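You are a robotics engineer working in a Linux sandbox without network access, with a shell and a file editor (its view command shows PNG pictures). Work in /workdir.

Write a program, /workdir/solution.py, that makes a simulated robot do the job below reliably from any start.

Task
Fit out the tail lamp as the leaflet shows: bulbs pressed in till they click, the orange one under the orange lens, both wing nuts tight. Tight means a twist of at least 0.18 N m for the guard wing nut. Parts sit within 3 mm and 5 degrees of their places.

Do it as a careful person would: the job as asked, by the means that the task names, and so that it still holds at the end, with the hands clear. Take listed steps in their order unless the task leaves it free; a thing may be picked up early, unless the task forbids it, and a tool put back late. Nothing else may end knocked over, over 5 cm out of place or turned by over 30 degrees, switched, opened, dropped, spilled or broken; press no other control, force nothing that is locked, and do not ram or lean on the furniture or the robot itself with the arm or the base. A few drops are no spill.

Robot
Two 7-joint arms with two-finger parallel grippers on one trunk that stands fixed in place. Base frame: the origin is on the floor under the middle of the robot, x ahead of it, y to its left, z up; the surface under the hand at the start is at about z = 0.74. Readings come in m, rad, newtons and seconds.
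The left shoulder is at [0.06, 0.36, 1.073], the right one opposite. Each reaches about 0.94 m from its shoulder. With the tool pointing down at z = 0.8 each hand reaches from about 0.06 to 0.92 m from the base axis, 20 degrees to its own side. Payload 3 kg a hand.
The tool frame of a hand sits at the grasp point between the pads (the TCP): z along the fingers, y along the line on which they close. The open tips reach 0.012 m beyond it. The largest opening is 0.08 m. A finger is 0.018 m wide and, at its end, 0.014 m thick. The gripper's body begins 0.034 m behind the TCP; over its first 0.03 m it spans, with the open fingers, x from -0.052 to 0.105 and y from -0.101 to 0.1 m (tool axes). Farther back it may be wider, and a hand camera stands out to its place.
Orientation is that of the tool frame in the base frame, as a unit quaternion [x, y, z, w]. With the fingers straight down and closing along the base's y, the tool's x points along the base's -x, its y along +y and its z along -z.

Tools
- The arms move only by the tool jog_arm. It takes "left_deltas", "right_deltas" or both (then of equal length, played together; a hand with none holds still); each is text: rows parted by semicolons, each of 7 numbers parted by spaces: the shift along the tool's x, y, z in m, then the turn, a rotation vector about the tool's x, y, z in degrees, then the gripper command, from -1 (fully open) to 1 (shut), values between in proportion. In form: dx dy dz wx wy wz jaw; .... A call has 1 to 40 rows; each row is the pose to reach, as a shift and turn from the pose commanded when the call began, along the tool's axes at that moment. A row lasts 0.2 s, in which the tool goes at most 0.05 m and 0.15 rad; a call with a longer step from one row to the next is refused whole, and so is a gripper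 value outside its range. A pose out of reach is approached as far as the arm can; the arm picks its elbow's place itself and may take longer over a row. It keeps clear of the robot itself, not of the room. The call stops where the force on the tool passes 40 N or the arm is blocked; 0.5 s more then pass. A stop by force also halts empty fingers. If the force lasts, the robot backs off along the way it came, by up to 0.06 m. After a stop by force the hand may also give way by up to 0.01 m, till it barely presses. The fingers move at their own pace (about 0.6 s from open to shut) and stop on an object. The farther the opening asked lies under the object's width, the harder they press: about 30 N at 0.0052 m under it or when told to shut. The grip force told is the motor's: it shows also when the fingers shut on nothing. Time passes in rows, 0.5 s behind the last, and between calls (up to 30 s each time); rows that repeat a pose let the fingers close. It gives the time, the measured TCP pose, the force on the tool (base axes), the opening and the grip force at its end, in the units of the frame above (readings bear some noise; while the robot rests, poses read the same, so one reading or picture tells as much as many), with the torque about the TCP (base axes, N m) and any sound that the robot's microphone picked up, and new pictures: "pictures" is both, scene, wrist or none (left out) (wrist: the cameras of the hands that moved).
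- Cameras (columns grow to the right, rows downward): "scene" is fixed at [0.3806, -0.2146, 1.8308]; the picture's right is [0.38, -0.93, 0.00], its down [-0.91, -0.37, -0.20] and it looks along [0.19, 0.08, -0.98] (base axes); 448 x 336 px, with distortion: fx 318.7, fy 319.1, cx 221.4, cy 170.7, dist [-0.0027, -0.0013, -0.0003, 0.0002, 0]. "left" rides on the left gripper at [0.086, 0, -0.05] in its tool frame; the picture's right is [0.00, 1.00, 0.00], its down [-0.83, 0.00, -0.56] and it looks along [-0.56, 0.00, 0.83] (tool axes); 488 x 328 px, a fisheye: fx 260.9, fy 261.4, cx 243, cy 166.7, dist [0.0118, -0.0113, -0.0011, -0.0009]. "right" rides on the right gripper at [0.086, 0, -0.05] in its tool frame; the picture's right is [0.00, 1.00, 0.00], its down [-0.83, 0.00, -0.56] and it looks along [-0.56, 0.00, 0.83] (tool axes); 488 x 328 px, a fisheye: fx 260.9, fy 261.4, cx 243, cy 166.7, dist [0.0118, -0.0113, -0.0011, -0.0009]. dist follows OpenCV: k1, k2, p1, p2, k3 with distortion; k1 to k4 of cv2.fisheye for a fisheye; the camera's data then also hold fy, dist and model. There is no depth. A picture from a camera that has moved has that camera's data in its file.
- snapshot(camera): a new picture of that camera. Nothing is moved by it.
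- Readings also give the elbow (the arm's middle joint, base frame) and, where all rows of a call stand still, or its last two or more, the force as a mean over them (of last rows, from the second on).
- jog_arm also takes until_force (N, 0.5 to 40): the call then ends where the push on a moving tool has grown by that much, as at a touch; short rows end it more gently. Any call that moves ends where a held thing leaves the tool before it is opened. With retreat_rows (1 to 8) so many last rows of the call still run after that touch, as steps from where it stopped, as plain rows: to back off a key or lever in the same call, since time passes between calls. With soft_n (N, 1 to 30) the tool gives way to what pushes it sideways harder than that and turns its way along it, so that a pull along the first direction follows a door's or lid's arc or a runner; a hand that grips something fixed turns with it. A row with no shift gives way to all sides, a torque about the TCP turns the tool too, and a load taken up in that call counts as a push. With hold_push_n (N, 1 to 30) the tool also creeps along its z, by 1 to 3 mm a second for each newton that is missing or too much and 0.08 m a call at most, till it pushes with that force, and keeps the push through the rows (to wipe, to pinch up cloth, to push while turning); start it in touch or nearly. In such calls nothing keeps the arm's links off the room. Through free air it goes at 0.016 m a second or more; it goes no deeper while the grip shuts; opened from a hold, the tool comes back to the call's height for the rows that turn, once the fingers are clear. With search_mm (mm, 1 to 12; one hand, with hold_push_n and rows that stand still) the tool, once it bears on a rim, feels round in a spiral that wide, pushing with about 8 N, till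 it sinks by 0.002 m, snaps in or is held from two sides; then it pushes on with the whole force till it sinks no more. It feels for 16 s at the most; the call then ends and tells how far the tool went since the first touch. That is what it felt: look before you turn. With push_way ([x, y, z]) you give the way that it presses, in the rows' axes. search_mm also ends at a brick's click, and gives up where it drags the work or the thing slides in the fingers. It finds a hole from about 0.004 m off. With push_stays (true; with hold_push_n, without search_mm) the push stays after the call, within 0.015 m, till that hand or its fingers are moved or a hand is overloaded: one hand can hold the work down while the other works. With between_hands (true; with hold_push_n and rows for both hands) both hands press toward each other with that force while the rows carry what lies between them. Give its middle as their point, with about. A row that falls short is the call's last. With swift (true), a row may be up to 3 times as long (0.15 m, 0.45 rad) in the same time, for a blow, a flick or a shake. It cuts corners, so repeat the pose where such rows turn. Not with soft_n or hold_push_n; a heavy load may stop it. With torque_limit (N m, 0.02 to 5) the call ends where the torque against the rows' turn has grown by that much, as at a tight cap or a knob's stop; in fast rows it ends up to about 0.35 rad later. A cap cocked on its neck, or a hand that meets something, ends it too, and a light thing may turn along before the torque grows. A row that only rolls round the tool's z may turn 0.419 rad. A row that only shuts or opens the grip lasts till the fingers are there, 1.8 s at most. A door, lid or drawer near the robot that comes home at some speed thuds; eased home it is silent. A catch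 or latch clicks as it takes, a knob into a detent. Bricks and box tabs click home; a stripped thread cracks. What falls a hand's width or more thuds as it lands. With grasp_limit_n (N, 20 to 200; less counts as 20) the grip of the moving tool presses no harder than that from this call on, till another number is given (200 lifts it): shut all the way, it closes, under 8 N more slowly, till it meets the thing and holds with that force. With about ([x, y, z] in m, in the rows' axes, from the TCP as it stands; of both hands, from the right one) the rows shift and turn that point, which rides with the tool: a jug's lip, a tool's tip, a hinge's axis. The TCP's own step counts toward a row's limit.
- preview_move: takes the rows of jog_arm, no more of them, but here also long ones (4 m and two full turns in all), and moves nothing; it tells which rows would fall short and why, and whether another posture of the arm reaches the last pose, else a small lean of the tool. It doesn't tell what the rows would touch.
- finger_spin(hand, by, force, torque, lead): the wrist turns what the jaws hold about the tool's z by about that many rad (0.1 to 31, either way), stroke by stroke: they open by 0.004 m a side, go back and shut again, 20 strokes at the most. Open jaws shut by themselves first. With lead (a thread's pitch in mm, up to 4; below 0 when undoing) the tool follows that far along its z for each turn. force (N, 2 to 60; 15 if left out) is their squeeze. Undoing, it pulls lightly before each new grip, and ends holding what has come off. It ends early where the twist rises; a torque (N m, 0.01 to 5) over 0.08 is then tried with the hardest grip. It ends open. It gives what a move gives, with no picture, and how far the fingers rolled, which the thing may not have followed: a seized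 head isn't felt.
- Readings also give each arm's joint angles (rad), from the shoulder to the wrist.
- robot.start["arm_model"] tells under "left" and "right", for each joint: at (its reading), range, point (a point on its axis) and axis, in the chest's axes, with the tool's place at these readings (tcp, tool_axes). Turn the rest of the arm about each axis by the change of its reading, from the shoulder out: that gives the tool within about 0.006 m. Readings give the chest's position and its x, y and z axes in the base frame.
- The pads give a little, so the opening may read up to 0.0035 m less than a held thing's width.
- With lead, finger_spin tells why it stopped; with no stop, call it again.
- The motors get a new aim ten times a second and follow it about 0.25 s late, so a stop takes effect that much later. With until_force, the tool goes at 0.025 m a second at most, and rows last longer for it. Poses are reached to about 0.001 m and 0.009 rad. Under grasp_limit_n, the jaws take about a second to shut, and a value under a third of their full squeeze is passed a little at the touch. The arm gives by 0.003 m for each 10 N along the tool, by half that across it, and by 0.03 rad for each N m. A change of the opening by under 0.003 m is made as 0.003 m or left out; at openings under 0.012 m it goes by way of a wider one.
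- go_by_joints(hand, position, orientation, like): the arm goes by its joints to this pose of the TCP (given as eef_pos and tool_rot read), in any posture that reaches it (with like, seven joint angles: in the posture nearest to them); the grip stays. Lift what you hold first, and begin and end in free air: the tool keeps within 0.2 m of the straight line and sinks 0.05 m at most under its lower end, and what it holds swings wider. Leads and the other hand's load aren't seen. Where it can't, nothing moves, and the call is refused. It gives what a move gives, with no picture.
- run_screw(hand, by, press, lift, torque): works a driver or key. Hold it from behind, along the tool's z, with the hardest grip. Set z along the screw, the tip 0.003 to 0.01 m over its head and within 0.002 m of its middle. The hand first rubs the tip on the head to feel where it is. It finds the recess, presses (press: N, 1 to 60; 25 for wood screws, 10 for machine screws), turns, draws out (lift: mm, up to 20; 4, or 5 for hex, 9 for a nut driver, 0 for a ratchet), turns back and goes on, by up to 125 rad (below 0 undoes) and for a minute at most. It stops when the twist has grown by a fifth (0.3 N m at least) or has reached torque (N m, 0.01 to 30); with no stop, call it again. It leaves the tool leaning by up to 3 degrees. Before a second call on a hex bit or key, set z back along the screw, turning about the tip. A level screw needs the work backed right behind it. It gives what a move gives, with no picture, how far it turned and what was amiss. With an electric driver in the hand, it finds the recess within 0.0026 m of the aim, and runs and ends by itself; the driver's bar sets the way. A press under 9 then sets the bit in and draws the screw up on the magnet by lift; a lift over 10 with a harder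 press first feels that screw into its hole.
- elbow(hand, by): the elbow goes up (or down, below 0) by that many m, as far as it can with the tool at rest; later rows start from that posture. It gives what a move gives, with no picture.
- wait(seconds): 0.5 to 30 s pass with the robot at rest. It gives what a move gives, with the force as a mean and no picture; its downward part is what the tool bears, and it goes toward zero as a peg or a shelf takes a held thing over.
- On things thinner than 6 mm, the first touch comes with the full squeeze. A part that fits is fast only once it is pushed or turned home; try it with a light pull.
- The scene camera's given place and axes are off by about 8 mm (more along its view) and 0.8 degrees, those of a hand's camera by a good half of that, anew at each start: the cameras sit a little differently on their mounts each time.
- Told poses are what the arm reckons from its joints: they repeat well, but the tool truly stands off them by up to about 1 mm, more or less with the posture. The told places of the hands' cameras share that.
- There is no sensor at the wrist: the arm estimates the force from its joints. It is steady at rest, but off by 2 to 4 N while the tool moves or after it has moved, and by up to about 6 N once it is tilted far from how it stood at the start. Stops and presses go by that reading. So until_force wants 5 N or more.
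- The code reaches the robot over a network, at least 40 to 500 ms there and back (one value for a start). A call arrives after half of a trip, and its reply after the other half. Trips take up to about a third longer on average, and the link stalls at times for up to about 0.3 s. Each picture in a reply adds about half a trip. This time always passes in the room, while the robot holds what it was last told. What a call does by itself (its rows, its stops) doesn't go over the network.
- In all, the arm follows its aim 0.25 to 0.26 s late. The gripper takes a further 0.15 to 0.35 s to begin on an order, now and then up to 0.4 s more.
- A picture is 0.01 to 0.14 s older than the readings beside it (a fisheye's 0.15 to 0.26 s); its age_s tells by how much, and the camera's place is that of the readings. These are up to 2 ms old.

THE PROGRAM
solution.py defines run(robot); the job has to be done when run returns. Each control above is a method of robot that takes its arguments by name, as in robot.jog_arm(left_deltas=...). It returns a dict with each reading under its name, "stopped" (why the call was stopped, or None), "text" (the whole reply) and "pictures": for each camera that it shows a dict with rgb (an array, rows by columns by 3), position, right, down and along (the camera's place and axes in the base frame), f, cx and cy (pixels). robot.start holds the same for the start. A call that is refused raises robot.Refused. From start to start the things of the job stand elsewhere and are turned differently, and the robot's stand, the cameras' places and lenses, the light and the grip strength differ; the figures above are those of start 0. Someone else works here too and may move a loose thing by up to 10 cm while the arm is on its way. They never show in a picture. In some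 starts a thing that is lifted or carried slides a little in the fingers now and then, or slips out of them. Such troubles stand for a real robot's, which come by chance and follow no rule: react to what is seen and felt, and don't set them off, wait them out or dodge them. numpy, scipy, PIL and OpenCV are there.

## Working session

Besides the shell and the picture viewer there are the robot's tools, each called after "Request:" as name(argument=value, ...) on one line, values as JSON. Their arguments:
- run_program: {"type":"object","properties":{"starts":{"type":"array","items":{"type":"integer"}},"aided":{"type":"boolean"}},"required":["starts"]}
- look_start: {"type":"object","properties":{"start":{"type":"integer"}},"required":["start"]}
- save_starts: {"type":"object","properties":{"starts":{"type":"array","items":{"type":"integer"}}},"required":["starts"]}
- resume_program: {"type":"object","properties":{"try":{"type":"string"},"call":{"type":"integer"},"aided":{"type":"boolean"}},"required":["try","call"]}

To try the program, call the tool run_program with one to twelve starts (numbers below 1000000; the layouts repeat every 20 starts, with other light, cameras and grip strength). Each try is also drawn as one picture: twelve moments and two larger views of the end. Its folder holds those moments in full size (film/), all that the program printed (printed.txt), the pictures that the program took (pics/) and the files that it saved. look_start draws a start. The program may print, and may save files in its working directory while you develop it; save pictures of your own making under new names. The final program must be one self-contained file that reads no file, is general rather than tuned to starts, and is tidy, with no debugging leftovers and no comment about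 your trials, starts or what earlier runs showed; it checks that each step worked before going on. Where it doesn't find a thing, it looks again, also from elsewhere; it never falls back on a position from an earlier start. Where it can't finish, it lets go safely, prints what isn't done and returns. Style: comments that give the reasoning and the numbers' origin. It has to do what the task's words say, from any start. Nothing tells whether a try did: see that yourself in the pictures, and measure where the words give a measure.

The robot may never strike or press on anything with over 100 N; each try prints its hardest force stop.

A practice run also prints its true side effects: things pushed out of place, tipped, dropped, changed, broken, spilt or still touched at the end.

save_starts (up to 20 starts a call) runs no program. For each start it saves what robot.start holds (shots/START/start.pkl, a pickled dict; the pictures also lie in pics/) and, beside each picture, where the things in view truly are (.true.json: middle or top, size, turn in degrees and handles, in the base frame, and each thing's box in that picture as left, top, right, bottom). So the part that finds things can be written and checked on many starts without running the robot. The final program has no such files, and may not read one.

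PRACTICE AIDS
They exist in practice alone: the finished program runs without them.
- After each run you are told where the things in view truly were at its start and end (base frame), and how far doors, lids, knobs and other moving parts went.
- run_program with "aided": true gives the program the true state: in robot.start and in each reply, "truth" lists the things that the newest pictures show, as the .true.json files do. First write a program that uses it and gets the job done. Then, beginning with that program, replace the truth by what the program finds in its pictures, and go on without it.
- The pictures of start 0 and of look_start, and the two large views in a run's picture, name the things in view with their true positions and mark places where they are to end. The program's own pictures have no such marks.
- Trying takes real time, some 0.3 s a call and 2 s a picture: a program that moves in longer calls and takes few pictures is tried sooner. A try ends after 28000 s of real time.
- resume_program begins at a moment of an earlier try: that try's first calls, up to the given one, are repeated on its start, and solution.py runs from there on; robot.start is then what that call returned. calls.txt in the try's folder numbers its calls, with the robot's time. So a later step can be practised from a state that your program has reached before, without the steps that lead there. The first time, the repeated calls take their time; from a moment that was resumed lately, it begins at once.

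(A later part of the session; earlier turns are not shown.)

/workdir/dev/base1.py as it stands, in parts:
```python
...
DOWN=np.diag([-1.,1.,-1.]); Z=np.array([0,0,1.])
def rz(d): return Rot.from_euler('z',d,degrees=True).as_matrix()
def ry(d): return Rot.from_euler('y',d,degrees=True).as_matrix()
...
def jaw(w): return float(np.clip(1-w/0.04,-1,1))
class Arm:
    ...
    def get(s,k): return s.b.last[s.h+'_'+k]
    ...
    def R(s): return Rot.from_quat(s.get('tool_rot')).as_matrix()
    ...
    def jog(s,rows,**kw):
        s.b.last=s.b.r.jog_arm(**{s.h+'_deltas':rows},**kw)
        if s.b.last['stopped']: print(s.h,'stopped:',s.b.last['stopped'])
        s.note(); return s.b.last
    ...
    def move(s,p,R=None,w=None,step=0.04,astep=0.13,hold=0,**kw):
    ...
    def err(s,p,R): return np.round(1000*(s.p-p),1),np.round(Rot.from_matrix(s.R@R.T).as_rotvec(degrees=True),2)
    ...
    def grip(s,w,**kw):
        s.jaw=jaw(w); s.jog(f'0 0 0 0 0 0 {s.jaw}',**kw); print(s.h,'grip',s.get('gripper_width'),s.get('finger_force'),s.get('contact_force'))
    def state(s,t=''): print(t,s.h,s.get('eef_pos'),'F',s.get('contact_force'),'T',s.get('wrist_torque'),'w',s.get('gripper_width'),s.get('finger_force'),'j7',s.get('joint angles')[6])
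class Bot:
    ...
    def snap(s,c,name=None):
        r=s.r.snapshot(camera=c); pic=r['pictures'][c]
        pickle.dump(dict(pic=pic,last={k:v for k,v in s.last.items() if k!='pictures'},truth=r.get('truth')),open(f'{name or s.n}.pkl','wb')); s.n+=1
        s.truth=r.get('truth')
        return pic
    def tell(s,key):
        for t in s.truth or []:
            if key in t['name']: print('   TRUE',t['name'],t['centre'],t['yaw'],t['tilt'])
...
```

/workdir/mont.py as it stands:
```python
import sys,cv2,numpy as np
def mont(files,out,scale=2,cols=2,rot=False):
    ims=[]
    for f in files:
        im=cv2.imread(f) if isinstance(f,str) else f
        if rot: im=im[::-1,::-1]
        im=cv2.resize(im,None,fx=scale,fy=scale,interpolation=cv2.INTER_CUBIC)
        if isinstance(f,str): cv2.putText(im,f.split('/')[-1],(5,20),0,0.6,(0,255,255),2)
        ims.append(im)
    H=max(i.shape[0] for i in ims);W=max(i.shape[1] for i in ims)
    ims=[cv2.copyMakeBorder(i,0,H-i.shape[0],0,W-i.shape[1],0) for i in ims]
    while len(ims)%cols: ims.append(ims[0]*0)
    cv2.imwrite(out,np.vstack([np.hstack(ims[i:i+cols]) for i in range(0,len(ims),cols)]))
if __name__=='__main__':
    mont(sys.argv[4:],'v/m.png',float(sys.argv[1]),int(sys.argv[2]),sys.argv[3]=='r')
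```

View /workdir/v/m.png

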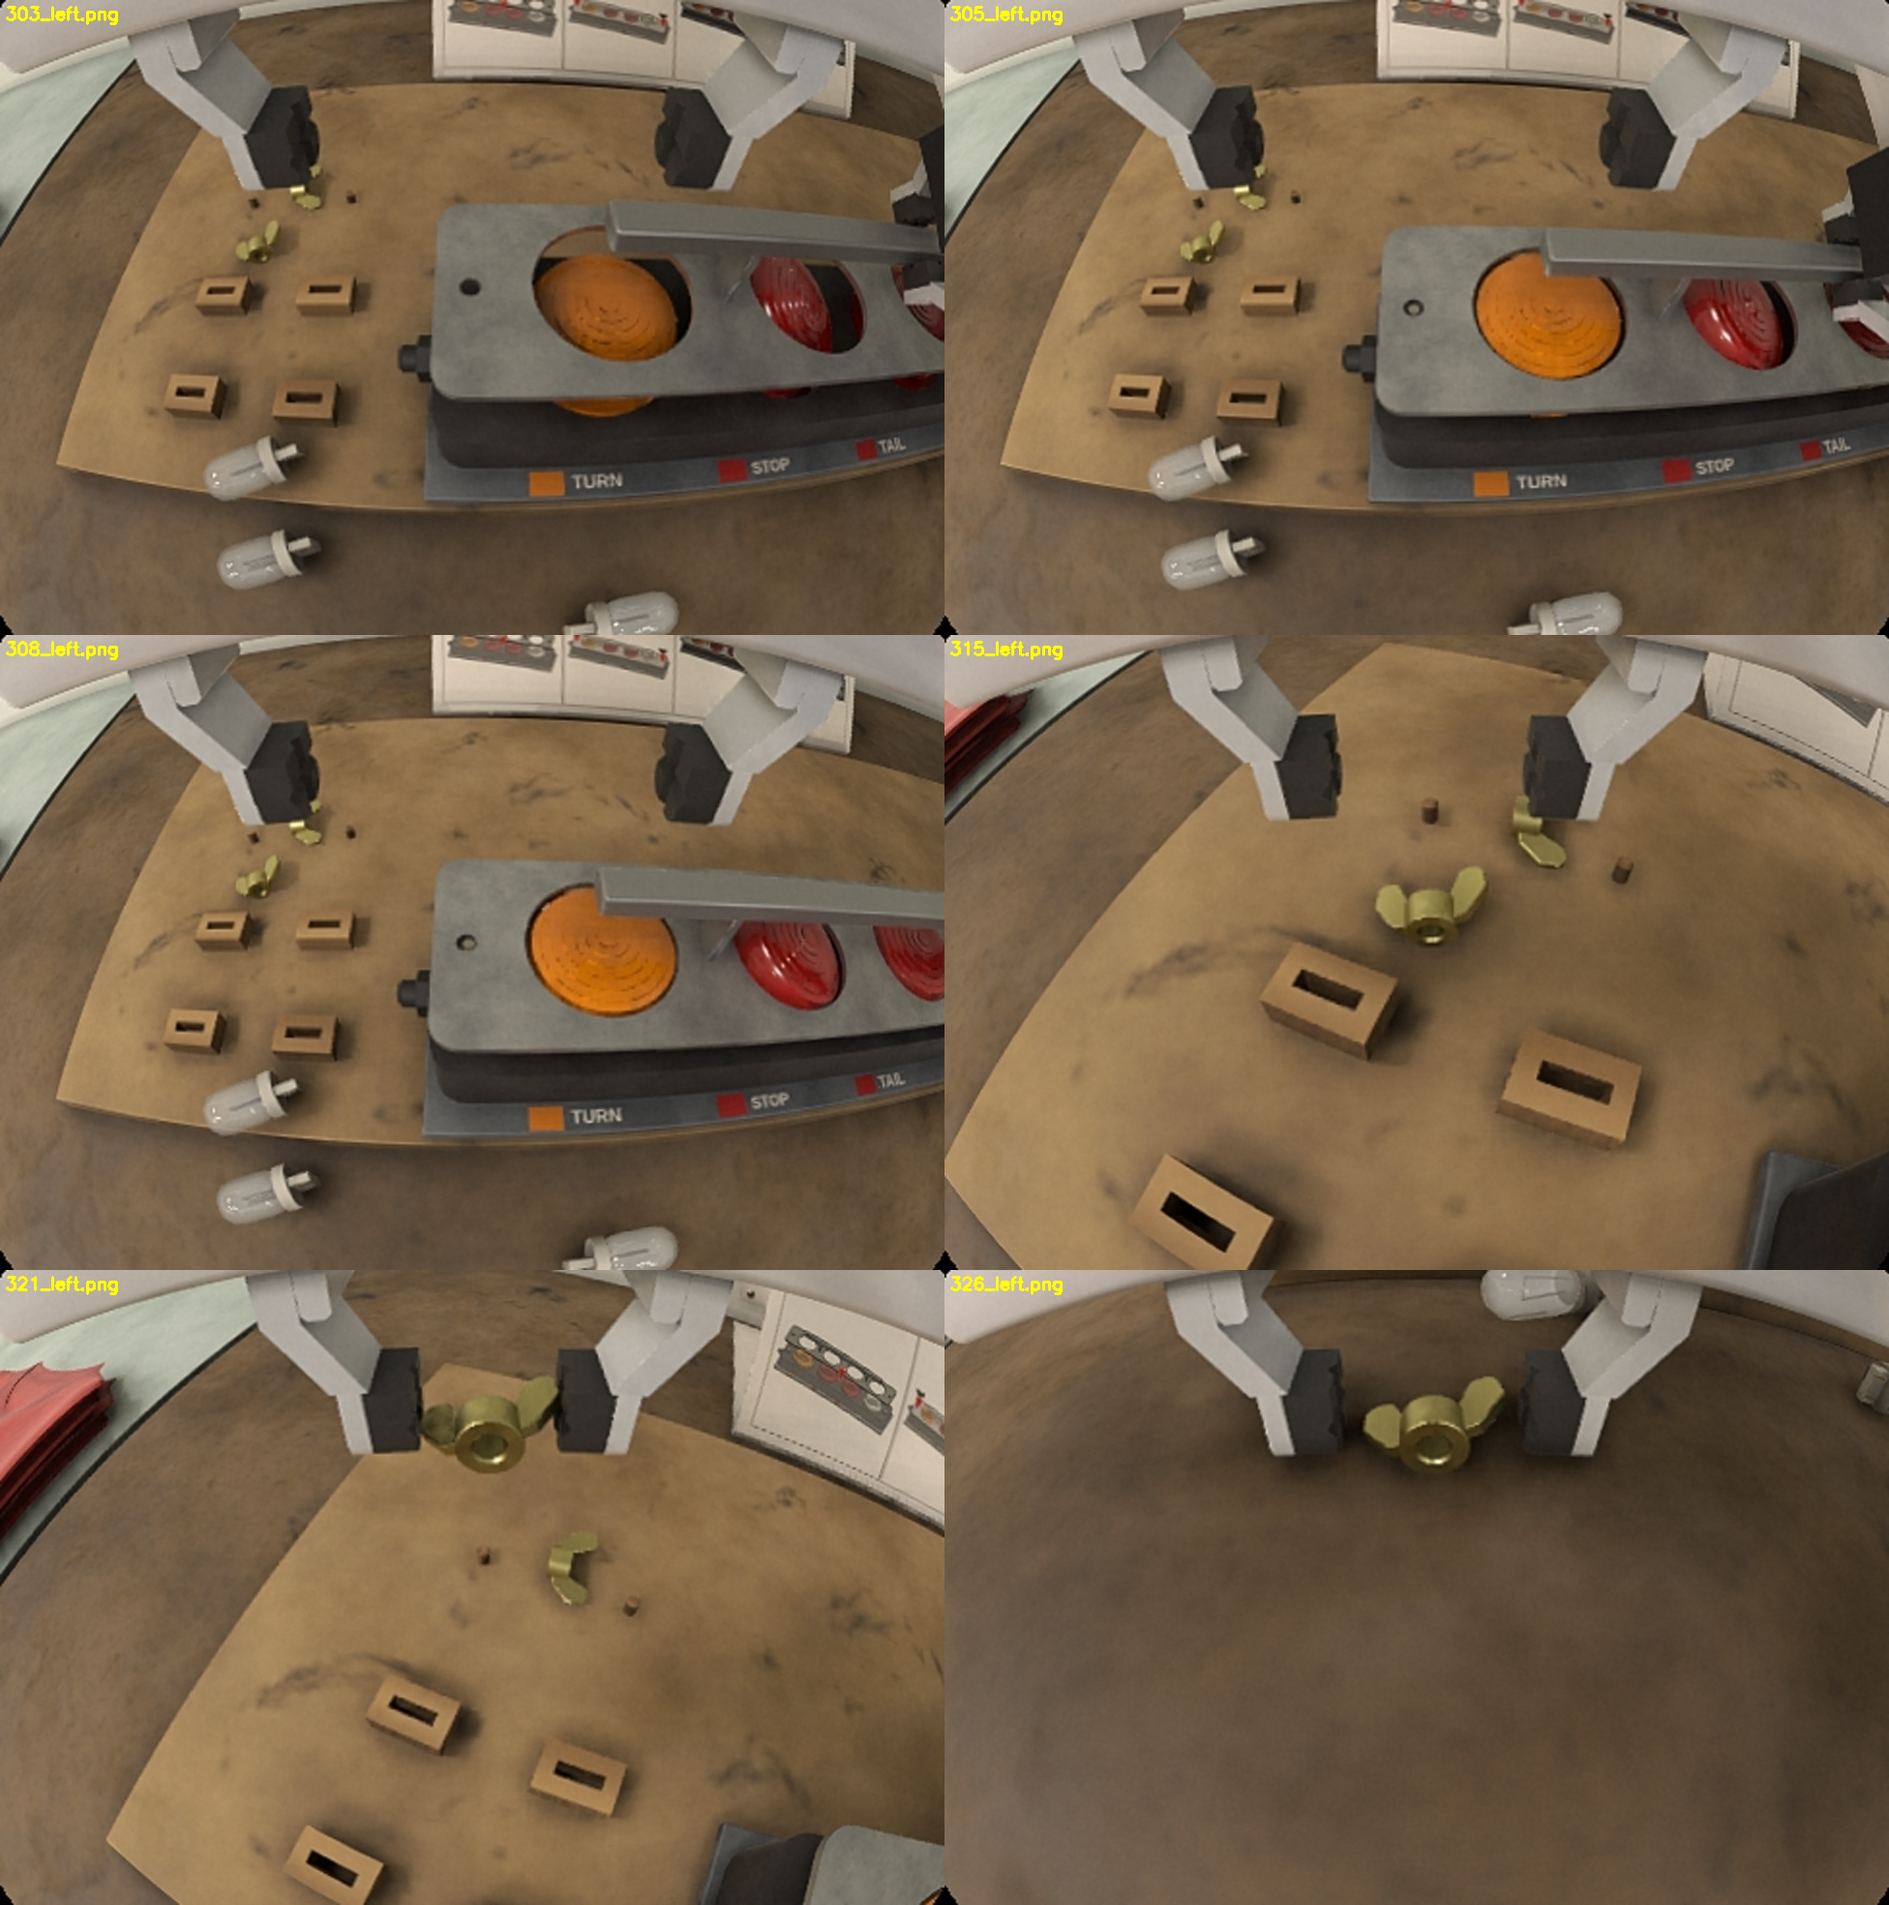

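```bash
cd /workdir; tail -30 runs/008_start0/printed.txt; sed -n 238,246p runs/008_start0/calls.txt | cut -c1-200; sed -n 1,25p runs/009_start0/calls.txt | cut -c1-150; grep -n "" runs/009_start0/calls.txt | sed -n 244,270p | cut -c1-150
cp dev/base1.py solution.py; cat >> solution.py <<'EOF'
def run(robot):
    b=Bot(robot); L,R=b.L,b.Rt
    H=np.array([0.6033,-0.0296,0.790])
    R.jaw=jaw(0); L.jaw=-1
    def look():
        b.snap('left'); b.tell('lamp guard'); b.tell('lens')
    G=ry(-28)@rz(90)@DOWN; g=np.array([0.82,-0.0296,0.787])-G[:,2]*0.004
    p=g+[H[0]-0.82,0,0.04]
    R.state(); L.state(); look()
    for dz in (0.026,0.023,0.021,0.019,0.017):
        R.move(p+Z*dz,G,step=0.002,hold=3); R.state(dz); print(R.err(p,G),R.get('mean force')); 
    look()
    r=R.jog(';'.join([f'0 0 0 0 0 0 {R.jaw}']*3),hold_push_n=8,search_mm=3,push_way=list(R.R.T@(-Z))); print(r['text'][-600:]); print(R.err(p,G)); look()
    r=R.jog(';'.join([f'0 0 0 0 0 0 {R.jaw}']*3),hold_push_n=8,search_mm=3,push_way=list(R.R.T@(-Z))); print(r['text'][-600:]); print(R.err(p,G)); look()
    R.grip(0.03); R.move(R.p-G[:,2]*0.06); look()
    R.move([0.5,-0.3,1.0],DOWN); b.snap('scene'); b.tell('')
EOF
```

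```text
placed right [0.6032, 0.0963, 0.8124] F [-2.2, -0.8, 0.3] T [0.1, -0.16, 0.16] w 0.0556 23.9 j7 -0.923
right grip 0.0656 0.1 [-2.4, -0.3, 0.2]
   TRUE orange lens [0.603, 0.097, 0.801] 83.0 0
right grip 0.0564 24.3 [-1.3, -0.5, 0.8]
   settle 4 [-0.1 -0.4  0.3] [ 0.41 -0.24  0.16]
right stopped: stopped in row 6 (right hand): the force on the tool changed by as much as was asked; the commanded pose now lies on the row's line, as far along as the tool got
placed right [0.6036, 0.0123, 0.815] F [-1.5, 1.5, 0.2] T [-0.13, -0.2, -0.01] w 0.0564 23.0 j7 -1.021
right grip 0.0664 0.0 [-1.3, 1.6, 0.6]
   TRUE red lens [0.703, 0.155, 0.767] 168.0 0
   TRUE red lens [0.604, 0.012, 0.801] 1.0 0
right grip 0.0564 23.4 [0.0, -0.9, 0.6]
   settle 4 [-0.4 -0.5  0.1] [ 0.    0.16 -0.16]
right stopped: stopped in row 6 (right hand): the force on the tool changed by as much as was asked; the commanded pose now lies on the row's line, as far along as the tool got
placed right [0.6033, -0.1558, 0.8123] F [-1.7, -0.2, 0.7] T [-0.08, -0.16, 0.15] w 0.0564 22.9 j7 -1.306
right grip 0.0664 0.1 [-1.9, 0.1, 1.0]
   TRUE white lens [0.603, -0.155, 0.801] 0.0 0
left grip 0.0556 24.1 [0.7, 1.1, -0.1]
   settle 4 [ 0.   0.  -0.4] [ 0.16 -0.16  0.16]
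placed left [0.6029, -0.0715, 0.8117] F [0.3, 1.4, 3.1] T [-0.09, 0.17, 0.04] w 0.0556 23.8 j7 -0.536
left grip 0.0664 0.0 [0.3, 0.9, 0.2]
   TRUE red lens [0.603, -0.071, 0.801] 78.0 0
   TRUE red lens [0.604, 0.012, 0.801] 1.0 0
0 right hand would fall short: row 1 (row 1: the arm is stretched; short by 0.033 m and 0.0 rad; no clear posture reaches the last pose from here)
0 right hand would fall short: row 1 (row 1: the arm is stretched; short by 0.087 m and 0.0 rad; no clear posture reaches the last pose from here)
10 every row is in reach
10 right hand would fall short: row 1 (row 1: the arm is stretched; short by 0.06 m and 0.052 rad; no clear posture reaches the last pose from here)
20 every row is in reach
20 right hand would fall short: row 1 (row 1: the arm is stretched; short by 0.025 m and 0.035 rad; no clear posture reaches the last pose from here)
30 every row is in reach
30 every row is in reach
238 335.7 s preview_move
239 335.9 s preview_move
240 336.0 s preview_move
241 336.1 s preview_move
242 336.3 s preview_move
243 336.4 s snapshot
1 1.7 s jog_arm
2 6.6 s jog_arm
3 6.7 s snapshot
4 10.4 s jog_arm
5 11.7 s jog_arm
6 11.8 s snapshot
7 17.5 s jog_arm
8 19.0 s jog_arm
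9 20.6 s jog_arm
10 20.8 s snapshot
11 25.3 s jog_arm
12 28.6 s jog_arm
13 30.1 s jog_arm
14 31.4 s jog_arm
15 32.6 s jog_arm
16 33.9 s jog_arm
17 35.1 s jog_arm
18 36.0 s jog_arm
19 37.6 s jog_arm
20 38.9 s jog_arm
21 40.1 s jog_arm
22 41.4 s jog_arm
23 42.6 s jog_arm
24 43.4 s jog_arm
25 44.5 s jog_arm
244:244 338.4 s jog_arm
245:245 338.5 s snapshot
246:246 339.6 s jog_arm
247:247 341.1 s jog_arm
248:248 341.2 s snapshot
249:249 342.5 s jog_arm
250:250 342.6 s snapshot
251:251 344.4 s jog_arm
252:252 344.5 s snapshot
253:253 346.2 s jog_arm
254:254 347.0 s jog_arm
255:255 348.1 s jog_arm
256:256 349.1 s jog_arm
257:257 350.2 s jog_arm
258:258 351.2 s jog_arm
259:259 352.2 s jog_arm
260:260 352.4 s snapshot
261:261 354.8 s jog_arm
262:262 354.9 s snapshot
263:263 356.9 s jog_arm
264:264 357.1 s snapshot
265:265 358.4 s jog_arm
266:266 359.6 s jog_arm
267:267 359.7 s snapshot
268:268 363.6 s jog_arm
269:269 365.3 s jog_arm
270:270 366.5 s jog_arm
```

Request:
resume_program(try="runs/009_start0", call=262, aided=true)

```text
start 0: the program ran to its end; ended at 387 s after 16 calls; force stops 0; side effects: none; picture: runs/010_start0/film.png
truly, at the start (base frame, m): lamp guard middle [0.82, -0.03, 0.771], turned -90.0 degrees; reflector bowl middle [0.64, -0.378, 0.763], turned 157.0 degrees; orange lens middle [0.703, -0.076, 0.767], turned -7.0 degrees; reflector bowl middle [0.543, -0.421, 0.761], turned -39.0 degrees; red lens middle [0.703, 0.155, 0.767], turned 168.0 degrees; reflector bowl middle [0.759, -0.262, 0.763], turned 90.0 degrees; red lens middle [0.715, -0.18, 0.767], turned -90.0 degrees; reflector bowl middle [0.764, -0.407, 0.763], turned 115.0 degrees; white lens middle [0.715, 0.02, 0.767], turned -90.0 degrees; orange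 bulb middle [0.624, 0.402, 0.75], turned 88.0 degrees; clear bulb middle [0.496, 0.086, 0.75], turned -85.0 degrees; clear bulb middle [0.557, 0.239, 0.762], turned -154.0 degrees; clear bulb middle [0.519, 0.232, 0.75], turned 114.0 degrees; guard wing nut middle [0.686, 0.269, 0.759], turned 113.0 degrees; guard wing nut middle [0.732, 0.249, 0.759], turned 8.0 degrees; tail lamp housing middle [0.599, -0.024, 0.782], turned -90.0 degrees
truly, at the end (base frame, m): lamp guard middle [0.602, -0.03, 0.824], turned -90.0 degrees; orange lens middle [0.603, 0.097, 0.801], turned 83.0 degrees; reflector bowl middle [0.543, -0.421, 0.761], turned -38.0 degrees; red lens middle [0.603, -0.072, 0.801], turned 78.0 degrees; red lens middle [0.604, 0.014, 0.805], turned 43.0 degrees; white lens middle [0.604, -0.155, 0.801], turned 0.0 degrees; clear bulb middle [0.496, 0.086, 0.75], turned -85.0 degrees; clear bulb middle [0.557, 0.239, 0.762], turned -154.0 degrees; clear bulb middle [0.519, 0.232, 0.75], turned 114.0 degrees; guard wing nut middle [0.686, 0.269, 0.759], turned 113.0 degrees; guard wing nut middle [0.732, 0.249, 0.759], turned 8.0 degrees; tail lamp housing middle [0.599, -0.024, 0.782], turned -90.0 degrees; tail lamp job board middle [0.705, -0.03, 0.751], turned -90.0 degrees; tail lamp leaflet middle [0.985, -0.03, 0.873], turned -90.0 degrees
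, -0.0001, 1.0731]
chest axes: [[1.0, 0.0, -0.0001], [0.0, 1.0, 0.0], [0.0001, 0.0, 1.0]]
stopped in row 3 (right hand): it sank and bears again, or is held from two sides; the commanded pose is now the measured one
(array([-1.4,  0.4, 13.7]), array([ 0.59, -1.41, -0.69]))
   TRUE lamp guard [0.603, -0.03, 0.824] -90.0 2
   TRUE orange lens [0.603, 0.097, 0.801] 83.0 0
   TRUE red lens [0.603, -0.072, 0.801] 78.0 0
   TRUE red lens [0.604, 0.014, 0.804] 43.0 18
   TRUE white lens [0.603, -0.155, 0.801] 0.0 0
right stopped: stopped in row 3 (right hand): it sank and bears again, or is held from two sides; the commanded pose is now the measured one
mean force: [-1.68, 0.36, 4.17]
right_wrist_torque: [0.12, -0.09, -0.02]
right_gripper_width: 0.016
right_finger_force: 29.8
right_joint angles: [1.114, 0.599, -0.571, 2.173, -0.309, 0.035, -0.552]
right_elbow: [0.2039, -0.1681, 1.295]
right joints allow a turn about the tool's z of: [3.84, -3.665]
the right tool went since the first touch: [-0.0022, -0.0008, -0.0016]
chest position: [-0.0, -0.0001, 1.0731]
chest axes: [[1.0, 0.0, 0.0], [0.0, 1.0, 0.0], [0.0, 0.0, 1.0]]
stopped in row 3 (right hand): it sank and bears again, or is held from two sides; the commanded pose is now the measured one
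(array([-3.4, -0.5, 12.2]), array([ 0.69, -1.59, -1.08]))
   TRUE lamp guard [0.602, -0.03, 0.823] -90.0 6
   TRUE orange lens [0.603, 0.097, 0.801] 83.0 0
   TRUE red lens [0.603, -0.072, 0.801] 78.0 0
   TRUE red lens [0.604, 0.014, 0.804] 43.0 18
   TRUE white lens [0.604, -0.155, 0.801] 0.0 0
right grip 0.0304 0.0 [-1.8, 0.6, -0.4]
   TRUE lamp guard [0.602, -0.03, 0.824] -90.0 6
   TRUE orange lens [0.603, 0.097, 0.801] 83.0 0
   TRUE red lens [0.603, -0.072, 0.801] 78.0 0
   TRUE red lens [0.604, 0.014, 0.805] 43.0 19
   TRUE white lens [0.604, -0.155, 0.801] 0.0 0
   TRUE lamp guard [0.602, -0.03, 0.824] -90.0 6
   TRUE orange lens [0.603, 0.097, 0.801] 83.0 0
   TRUE red lens [0.603, -0.072, 0.801] 78.0 0
   TRUE red lens [0.604, 0.014, 0.805] 43.0 19
   TRUE white lens [0.604, -0.155, 0.801] 0.0 0
   TRUE clear bulb [0.496, 0.086, 0.75] -85.0 90
   TRUE clear bulb [0.557, 0.239, 0.762] -154.0 90
   TRUE clear bulb [0.519, 0.232, 0.75] 114.0 90
   TRUE guard wing nut [0.686, 0.269, 0.759] 113.0 90
   TRUE guard wing nut [0.732, 0.249, 0.759] 8.0 90
   TRUE tail lamp housing [0.599, -0.024, 0.782] -90.0 0
   TRUE tail lamp job board [0.705, -0.03, 0.751] -90.0 0
   TRUE tail lamp leaflet [0.985, -0.03, 0.873] -90.0 0
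```

```bash
cd /workdir; head -30 runs/010_start0/printed.txt; ls runs/010_start0/pics; python mont.py 2 2 r runs/010_start0/pics/*_left.png
```

```text
 right [0.6016, -0.0292, 0.8607] F [-1.1, 1.6, -3.9] T [0.05, -0.08, -0.13] w 0.0164 30.3 j7 -0.621
 left [0.5905, 0.1406, 0.9004] F [-1.2, 1.8, -1.2] T [-0.02, -0.12, 0.07] w 0.08 0.1 j7 0.665
   TRUE lamp guard [0.604, -0.03, 0.841] -90.0 0
   TRUE orange lens [0.603, 0.097, 0.801] 83.0 0
   TRUE red lens [0.603, -0.071, 0.801] 78.0 0
   TRUE red lens [0.605, 0.015, 0.805] 36.0 28
   TRUE white lens [0.603, -0.155, 0.801] 0.0 0
0.026 right [0.6009, -0.0297, 0.8563] F [-0.7, 1.2, -3.4] T [0.12, -0.13, -0.08] w 0.0164 30.0 j7 -0.618
(array([-0.5, -0.1, 25.8]), array([-0.  ,  0.08, -0.33])) [-0.7, 1.25, -3.53]
0.023 right [0.6019, -0.0302, 0.8534] F [-1.0, 1.8, -3.9] T [0.0, -0.09, -0.08] w 0.0164 30.0 j7 -0.625
(array([ 0.5, -0.6, 22.9]), array([-0.12,  0.08,  0.14])) [-1.19, 1.55, -3.67]
0.021 right [0.6017, -0.029, 0.852] F [-1.4, 1.5, -3.3] T [0.0, -0.15, -0.11] w 0.0164 30.1 j7 -0.625
(array([ 0.3,  0.6, 21.5]), array([-0.14,  0.1 ,  0.22])) [-1.38, 1.52, -3.21]
0.019 right [0.6012, -0.0294, 0.8504] F [-0.9, 3.3, -0.4] T [0.13, -0.03, -0.1] w 0.0164 30.0 j7 -0.609
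(array([-0.2,  0.2, 19.9]), array([ 0.29, -0.25, -0.18])) [-1.27, 2.94, -0.98]
0.017 right [0.6014, -0.0294, 0.8501] F [-0.3, 4.0, 5.0] T [0.07, 0.01, -0.03] w 0.0164 30.2 j7 -0.614
(array([-0. ,  0.2, 19.6]), array([ 0.04,  0.01, -0.16])) [-0.19, 3.9, 4.98]
   TRUE lamp guard [0.604, -0.03, 0.83] -90.0 0
   TRUE orange lens [0.603, 0.097, 0.801] 83.0 0
   TRUE red lens [0.603, -0.072, 0.801] 78.0 0
   TRUE red lens [0.604, 0.014, 0.804] 41.0 21
   TRUE white lens [0.603, -0.155, 0.801] 0.0 0
right stopped: stopped in row 3 (right hand): it sank and bears again, or is held from two sides; the commanded pose is now the measured one
n force: [-3.23, 0.89, 4.24]
right_wrist_torque: [0.28, -0.04, 0.05]
right_gripper_width: 0.0164
right_finger_force: 29.9
right_joint angles: [1.1, 0.595, -0.559, 2.166, -0.302, 0.042, -0.572]
right_elbow: [0.2059, -0.1699, 1.295]
right joints allow a turn about the tool's z of: [3.84, -3.665]
305_left.json
305_left.png
306_left.json
306_left.png
312_left.json
312_left.png
314_left.json
314_left.png
317_left.json
317_left.png
320_left.json
320_left.png
322_scene.json
322_scene.png
```

View /workdir/v/m.png

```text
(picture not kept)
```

```bash
cd /workdir; python - <<'EOF'
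import pickle,glob,os
for run in ('008_start0','009_start0'):
    fs=sorted(glob.glob(f'runs/{run}/*.pkl'),key=os.path.getmtime)
    for f in fs:
        d=pickle.load(open(f,'rb'))
        print(f,d['last']['time'],d['last']['left_eef_pos'],d['last']['right_eef_pos'],[(t['name'][:3],t['centre'],t['tilt']) for t in d['truth'] or [] if 'red lens' in t['name'] or 'bowl' in t['name'] and abs(t['centre'][0]-0.603)<0.01])
EOF
sed -n '/^def run/,$p' runs/008_start0/solution.py
```

```text
runs/008_start0/0.pkl 177.3 [0.5, 0.2998, 1.0505] [0.6032, 0.0964, 0.8194] [('ref', [0.603, 0.096, 0.804], 0), ('red', [0.703, 0.155, 0.767], 0), ('red', [0.715, -0.18, 0.767], 0)]
runs/008_start0/1.pkl 181.7 [0.5002, 0.2998, 1.0504] [0.6031, 0.096, 0.8798] [('ref', [0.603, 0.096, 0.773], 0), ('red', [0.703, 0.155, 0.767], 0), ('red', [0.715, -0.18, 0.767], 0)]
runs/008_start0/2.pkl 195.5 [0.5001, 0.2997, 1.0505] [0.6032, 0.0124, 0.8193] [('ref', [0.603, 0.096, 0.773], 0), ('red', [0.703, 0.155, 0.767], 0), ('ref', [0.603, 0.013, 0.804], 0), ('red', [0.715, -0.18, 0.767], 0)]
runs/008_start0/3.pkl 200.2 [0.5004, 0.2998, 1.0504] [0.6027, 0.0125, 0.8797] [('ref', [0.603, 0.096, 0.773], 0), ('red', [0.703, 0.155, 0.767], 0), ('ref', [0.603, 0.012, 0.773], 0), ('red', [0.715, -0.18, 0.767], 0)]
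runs/008_start0/4.pkl 216.6 [0.5002, 0.2997, 1.0504] [0.6032, -0.0717, 0.8197] [('ref', [0.603, 0.096, 0.773], 0), ('red', [0.703, 0.155, 0.767], 0), ('ref', [0.603, 0.012, 0.773], 0), ('red', [0.715, -0.18, 0.767], 0), ('ref', [0.603, -0.072, 0.805], 0)]
runs/008_start0/5.pkl 221.6 [0.5004, 0.2997, 1.0503] [0.6031, -0.0713, 0.8801] [('ref', [0.603, 0.096, 0.773], 0), ('red', [0.703, 0.155, 0.767], 0), ('ref', [0.603, 0.012, 0.773], 0), ('red', [0.715, -0.18, 0.767], 0), ('ref', [0.603, -0.072, 0.773], 0)]
runs/008_start0/6.pkl 241.5 [0.5003, 0.2995, 1.0504] [0.6035, 0.0963, 0.826] [('ref', [0.603, 0.096, 0.773], 0), ('red', [0.703, 0.155, 0.767], 0), ('ref', [0.603, 0.012, 0.773], 0), ('red', [0.715, -0.18, 0.767], 0), ('ref', [0.603, -0.072, 0.773], 0)]
runs/008_start0/7.pkl 246.0 [0.5003, 0.2997, 1.0504] [0.6028, 0.0964, 0.8796] [('ref', [0.603, 0.096, 0.773], 0), ('red', [0.703, 0.155, 0.767], 0), ('ref', [0.603, 0.012, 0.773], 0), ('red', [0.715, -0.18, 0.767], 0), ('ref', [0.603, -0.072, 0.773], 0)]
runs/008_start0/8.pkl 265.7 [0.5002, 0.2998, 1.0504] [0.6032, 0.012, 0.8263] [('ref', [0.603, 0.096, 0.773], 0), ('red', [0.703, 0.155, 0.767], 0), ('ref', [0.603, 0.012, 0.773], 0), ('red', [0.603, 0.013, 0.816], 0), ('ref', [0.603, -0.072, 0.773], 0)]
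runs/008_start0/9.pkl 270.1 [0.5004, 0.2997, 1.0504] [0.6031, 0.0119, 0.8802] [('ref', [0.603, 0.096, 0.773], 0), ('red', [0.703, 0.155, 0.767], 0), ('ref', [0.603, 0.012, 0.773], 0), ('red', [0.604, 0.012, 0.801], 0), ('ref', [0.603, -0.072, 0.773], 0)]
runs/008_start0/10.pkl 289.9 [0.5002, 0.2997, 1.0504] [0.6029, -0.1561, 0.8261] [('ref', [0.603, 0.096, 0.773], 0), ('red', [0.703, 0.155, 0.767], 0), ('ref', [0.603, 0.012, 0.773], 0), ('red', [0.604, 0.012, 0.801], 0), ('ref', [0.603, -0.072, 0.773], 0)]
runs/008_start0/11.pkl 294.2 [0.5004, 0.2996, 1.0504] [0.603, -0.1555, 0.8796] [('ref', [0.603, 0.096, 0.773], 0), ('red', [0.703, 0.155, 0.767], 0), ('ref', [0.603, 0.012, 0.773], 0), ('red', [0.604, 0.012, 0.801], 0), ('ref', [0.603, -0.072, 0.773], 0)]
runs/008_start0/12.pkl 316.2 [0.6033, -0.0716, 0.8256] [0.5003, -0.299, 1.0011] [('ref', [0.603, 0.096, 0.773], 0), ('red', [0.603, -0.071, 0.815], 1), ('ref', [0.603, 0.012, 0.773], 0), ('red', [0.604, 0.012, 0.801], 0), ('ref', [0.603, -0.072, 0.773], 0)]
runs/008_start0/13.pkl 320.6 [0.6035, -0.0718, 0.8802] [0.5004, -0.2993, 1.001] [('ref', [0.603, 0.096, 0.773], 0), ('red', [0.603, -0.071, 0.801], 0), ('ref', [0.603, 0.012, 0.773], 0), ('red', [0.604, 0.012, 0.801], 0), ('ref', [0.603, -0.072, 0.773], 0)]
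runs/008_start0/14.pkl 326.2 [0.5987, 0.1796, 0.8818] [0.5002, -0.2993, 1.001] [('ref', [0.603, 0.096, 0.773], 0), ('red', [0.603, -0.071, 0.801], 0), ('ref', [0.603, 0.012, 0.773], 0), ('red', [0.604, 0.012, 0.801], 0), ('ref', [0.603, -0.072, 0.773], 0)]
runs/008_start0/15.pkl 330.1 [0.5002, 0.3005, 0.9999] [0.599, -0.2411, 0.8813] [('ref', [0.603, 0.096, 0.773], 0), ('red', [0.603, -0.071, 0.801], 0), ('ref', [0.603, 0.012, 0.773], 0), ('red', [0.604, 0.012, 0.801], 0), ('ref', [0.603, -0.072, 0.773], 0)]
runs/008_start0/16.pkl 335.2 [0.5001, 0.3006, 1.0] [0.7016, -0.0308, 0.9002] [('red', [0.603, -0.071, 0.801], 0), ('red', [0.604, 0.012, 0.801], 0)]
runs/009_start0/0.pkl 338.4 [0.5002, 0.3004, 1.0] [0.7848, -0.0297, 0.8524] [('red', [0.603, -0.071, 0.801], 0), ('red', [0.604, 0.012, 0.801], 0)]
runs/009_start0/1.pkl 341.1 [0.5002, 0.3005, 1.0] [0.8176, -0.0285, 0.7911] [('red', [0.603, -0.071, 0.801], 0), ('red', [0.604, 0.012, 0.801], 0)]
runs/009_start0/2.pkl 342.5 [0.5002, 0.3004, 1.0] [0.8176, -0.0288, 0.7912] [('red', [0.603, -0.071, 0.801], 0), ('red', [0.596, 0.018, 0.816], 28)]
runs/009_start0/3.pkl 344.4 [0.5004, 0.3004, 0.9999] [0.7884, -0.0306, 0.8796] [('red', [0.603, -0.071, 0.801], 0), ('red', [0.605, 0.015, 0.805], 28)]
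runs/009_start0/4.pkl 352.2 [0.5002, 0.3004, 1.0] [0.6011, -0.0293, 0.8605] [('red', [0.603, -0.071, 0.801], 0), ('red', [0.605, 0.015, 0.805], 28)]
runs/009_start0/5.pkl 354.8 [0.5905, 0.1407, 0.9005] [0.6015, -0.0294, 0.8607] [('red', [0.603, -0.071, 0.801], 0), ('ref', [0.603, 0.012, 0.773], 0), ('red', [0.605, 0.015, 0.805], 28)]
runs/009_start0/6.pkl 356.9 [0.5905, 0.1406, 0.9005] [0.6009, -0.0288, 0.8497] [('red', [0.603, -0.072, 0.801], 0), ('red', [0.604, 0.014, 0.804], 22)]
runs/009_start0/7.pkl 359.6 [0.5903, 0.1404, 0.9006] [0.5728, -0.0302, 0.9027] [('red', [0.604, -0.071, 0.801], 0), ('red', [0.604, 0.014, 0.804], 18)]
runs/009_start0/8.pkl 369.6 [0.6884, 0.2698, 0.8049] [0.499, -0.299, 1.0001] [('red', [0.604, -0.071, 0.801], 0), ('red', [0.604, 0.014, 0.804], 18)]
runs/009_start0/9.pkl 372.1 [0.6883, 0.27, 0.7647] [0.499, -0.299, 1.0001] [('red', [0.604, -0.071, 0.801], 0), ('red', [0.604, 0.014, 0.804], 18)]
runs/009_start0/10.pkl 375.0 [0.6879, 0.2697, 0.8655] [0.4992, -0.2988, 1.0] [('red', [0.604, -0.071, 0.801], 0), ('red', [0.604, 0.014, 0.804], 18)]
runs/009_start0/11.pkl 382.3 [0.4507, 0.27, 0.7531] [0.499, -0.299, 1.0001] [('red', [0.604, -0.071, 0.801], 0), ('red', [0.604, 0.014, 0.804], 18)]
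runs/009_start0/12.pkl 386.7 [0.4593, 0.2693, 0.7549] [0.499, -0.2991, 1.0001] [('red', [0.604, -0.071, 0.801], 0), ('red', [0.604, 0.014, 0.804], 18)]
runs/009_start0/13.pkl 389.7 [0.4592, 0.2694, 0.7854] [0.4991, -0.2989, 1.0] [('red', [0.604, -0.071, 0.801], 0), ('red', [0.604, 0.014, 0.804], 18)]
runs/009_start0/14.pkl 393.4 [0.4522, 0.2696, 0.7813] [0.4992, -0.2991, 1.0] [('red', [0.604, -0.071, 0.801], 0), ('red', [0.604, 0.014, 0.804], 18)]
runs/009_start0/15.pkl 396.4 [0.4502, 0.2704, 0.7606] [0.499, -0.2989, 1.0001] [('red', [0.604, -0.071, 0.801], 0), ('red', [0.604, 0.014, 0.804], 18)]
runs/009_start0/16.pkl 397.9 [0.4502, 0.2704, 0.7607] [0.499, -0.299, 1.0001] [('red', [0.604, -0.071, 0.801], 0), ('red', [0.604, 0.014, 0.804], 18)]
runs/009_start0/17.pkl 401.2 [0.4503, 0.27, 0.7995] [0.4991, -0.2989, 1.0001] [('red', [0.604, -0.071, 0.801], 0), ('red', [0.604, 0.014, 0.804], 18)]
runs/009_start0/18.pkl 405.1 [0.4499, 0.2702, 0.7999] [0.499, -0.299, 1.0001] [('red', [0.604, -0.071, 0.801], 0), ('red', [0.604, 0.014, 0.804], 18)]
def run(robot):
    b=Bot(robot); L,R=b.L,b.Rt
    H=np.array([0.6033,-0.0296,0.790]); W=[H+[0,y,0] for y in (0.126,0.042,-0.042,-0.126)]
    def pick(A,p,G,w,lim):
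        p=np.array(p); A.move([*A.p[:2],max(A.p[2],0.88)]); A.move([*p[:2],0.88],G,w=w); A.move(p+Z*0.03,G); A.move(p,G,step=0.01,until_force=10); A.grip(0,grasp_limit_n=lim); A.move([*p[:2],0.88],G)
    def place(A,p,G,w):
        p=np.array(p); A.move([*p[:2],0.88],G); A.move(p+Z*0.016,G); A.settle(p+Z*0.016,G); b.snap(A.h); A.move(p,G,step=0.003,until_force=6); A.state('placed'); A.grip(w); A.move([*p[:2],0.88],G); b.snap(A.h)
    G=rz(90)@DOWN
    for k,c in ((0,[0.64,-0.378]),(1,[0.759,-0.262]),(2,[0.764,-0.407])):
        pick(R,[*c,0.778],G,0.075,25); place(R,W[k]+Z*0.0135,G,0.068); b.tell('bowl')
    pick(R,[0.703,-0.076,0.778],DOWN,0.075,25); place(R,W[0]+Z*0.020,G,0.066); b.tell('orange lens')
    pick(R,[0.715,-0.18,0.778],DOWN,0.075,25); place(R,W[1]+Z*0.020,G,0.066); b.tell('red lens')
    pick(R,[0.715,0.02,0.778],DOWN,0.075,25); place(R,W[3]+Z*0.020,G,0.066); b.tell('white lens')
    R.move([0.5,-0.3,1.0],DOWN)
    pick(L,[0.703,0.155,0.778],DOWN,0.075,25); place(L,W[2]+Z*0.020,rz(-90)@DOWN,0.066); b.tell('red lens')
    L.move([0.5,0.3,1.0],DOWN)
    for y in (0.18,-0.24):
        A=L if y>0 else R
        A.move(*view([0.603,y,0.8],0.16,DOWN),hold=2); b.snap(A.h); A.move([0.5,0.3*A.side,1.0],DOWN)
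    R.move([0.7,-0.03,0.9],G,w=0.04)
    for t in (0,10,20,30):
        print(t,robot.preview_move(right_deltas=R.rows([(np.array([0.82,-0.03,0.79]),ry(-t)@G)]))['text'])
        print(t,robot.preview_move(right_deltas=R.rows([(np.array([0.87,-0.03,0.79]),ry(-t)@G)]))['text'])
    b.snap('scene')
```

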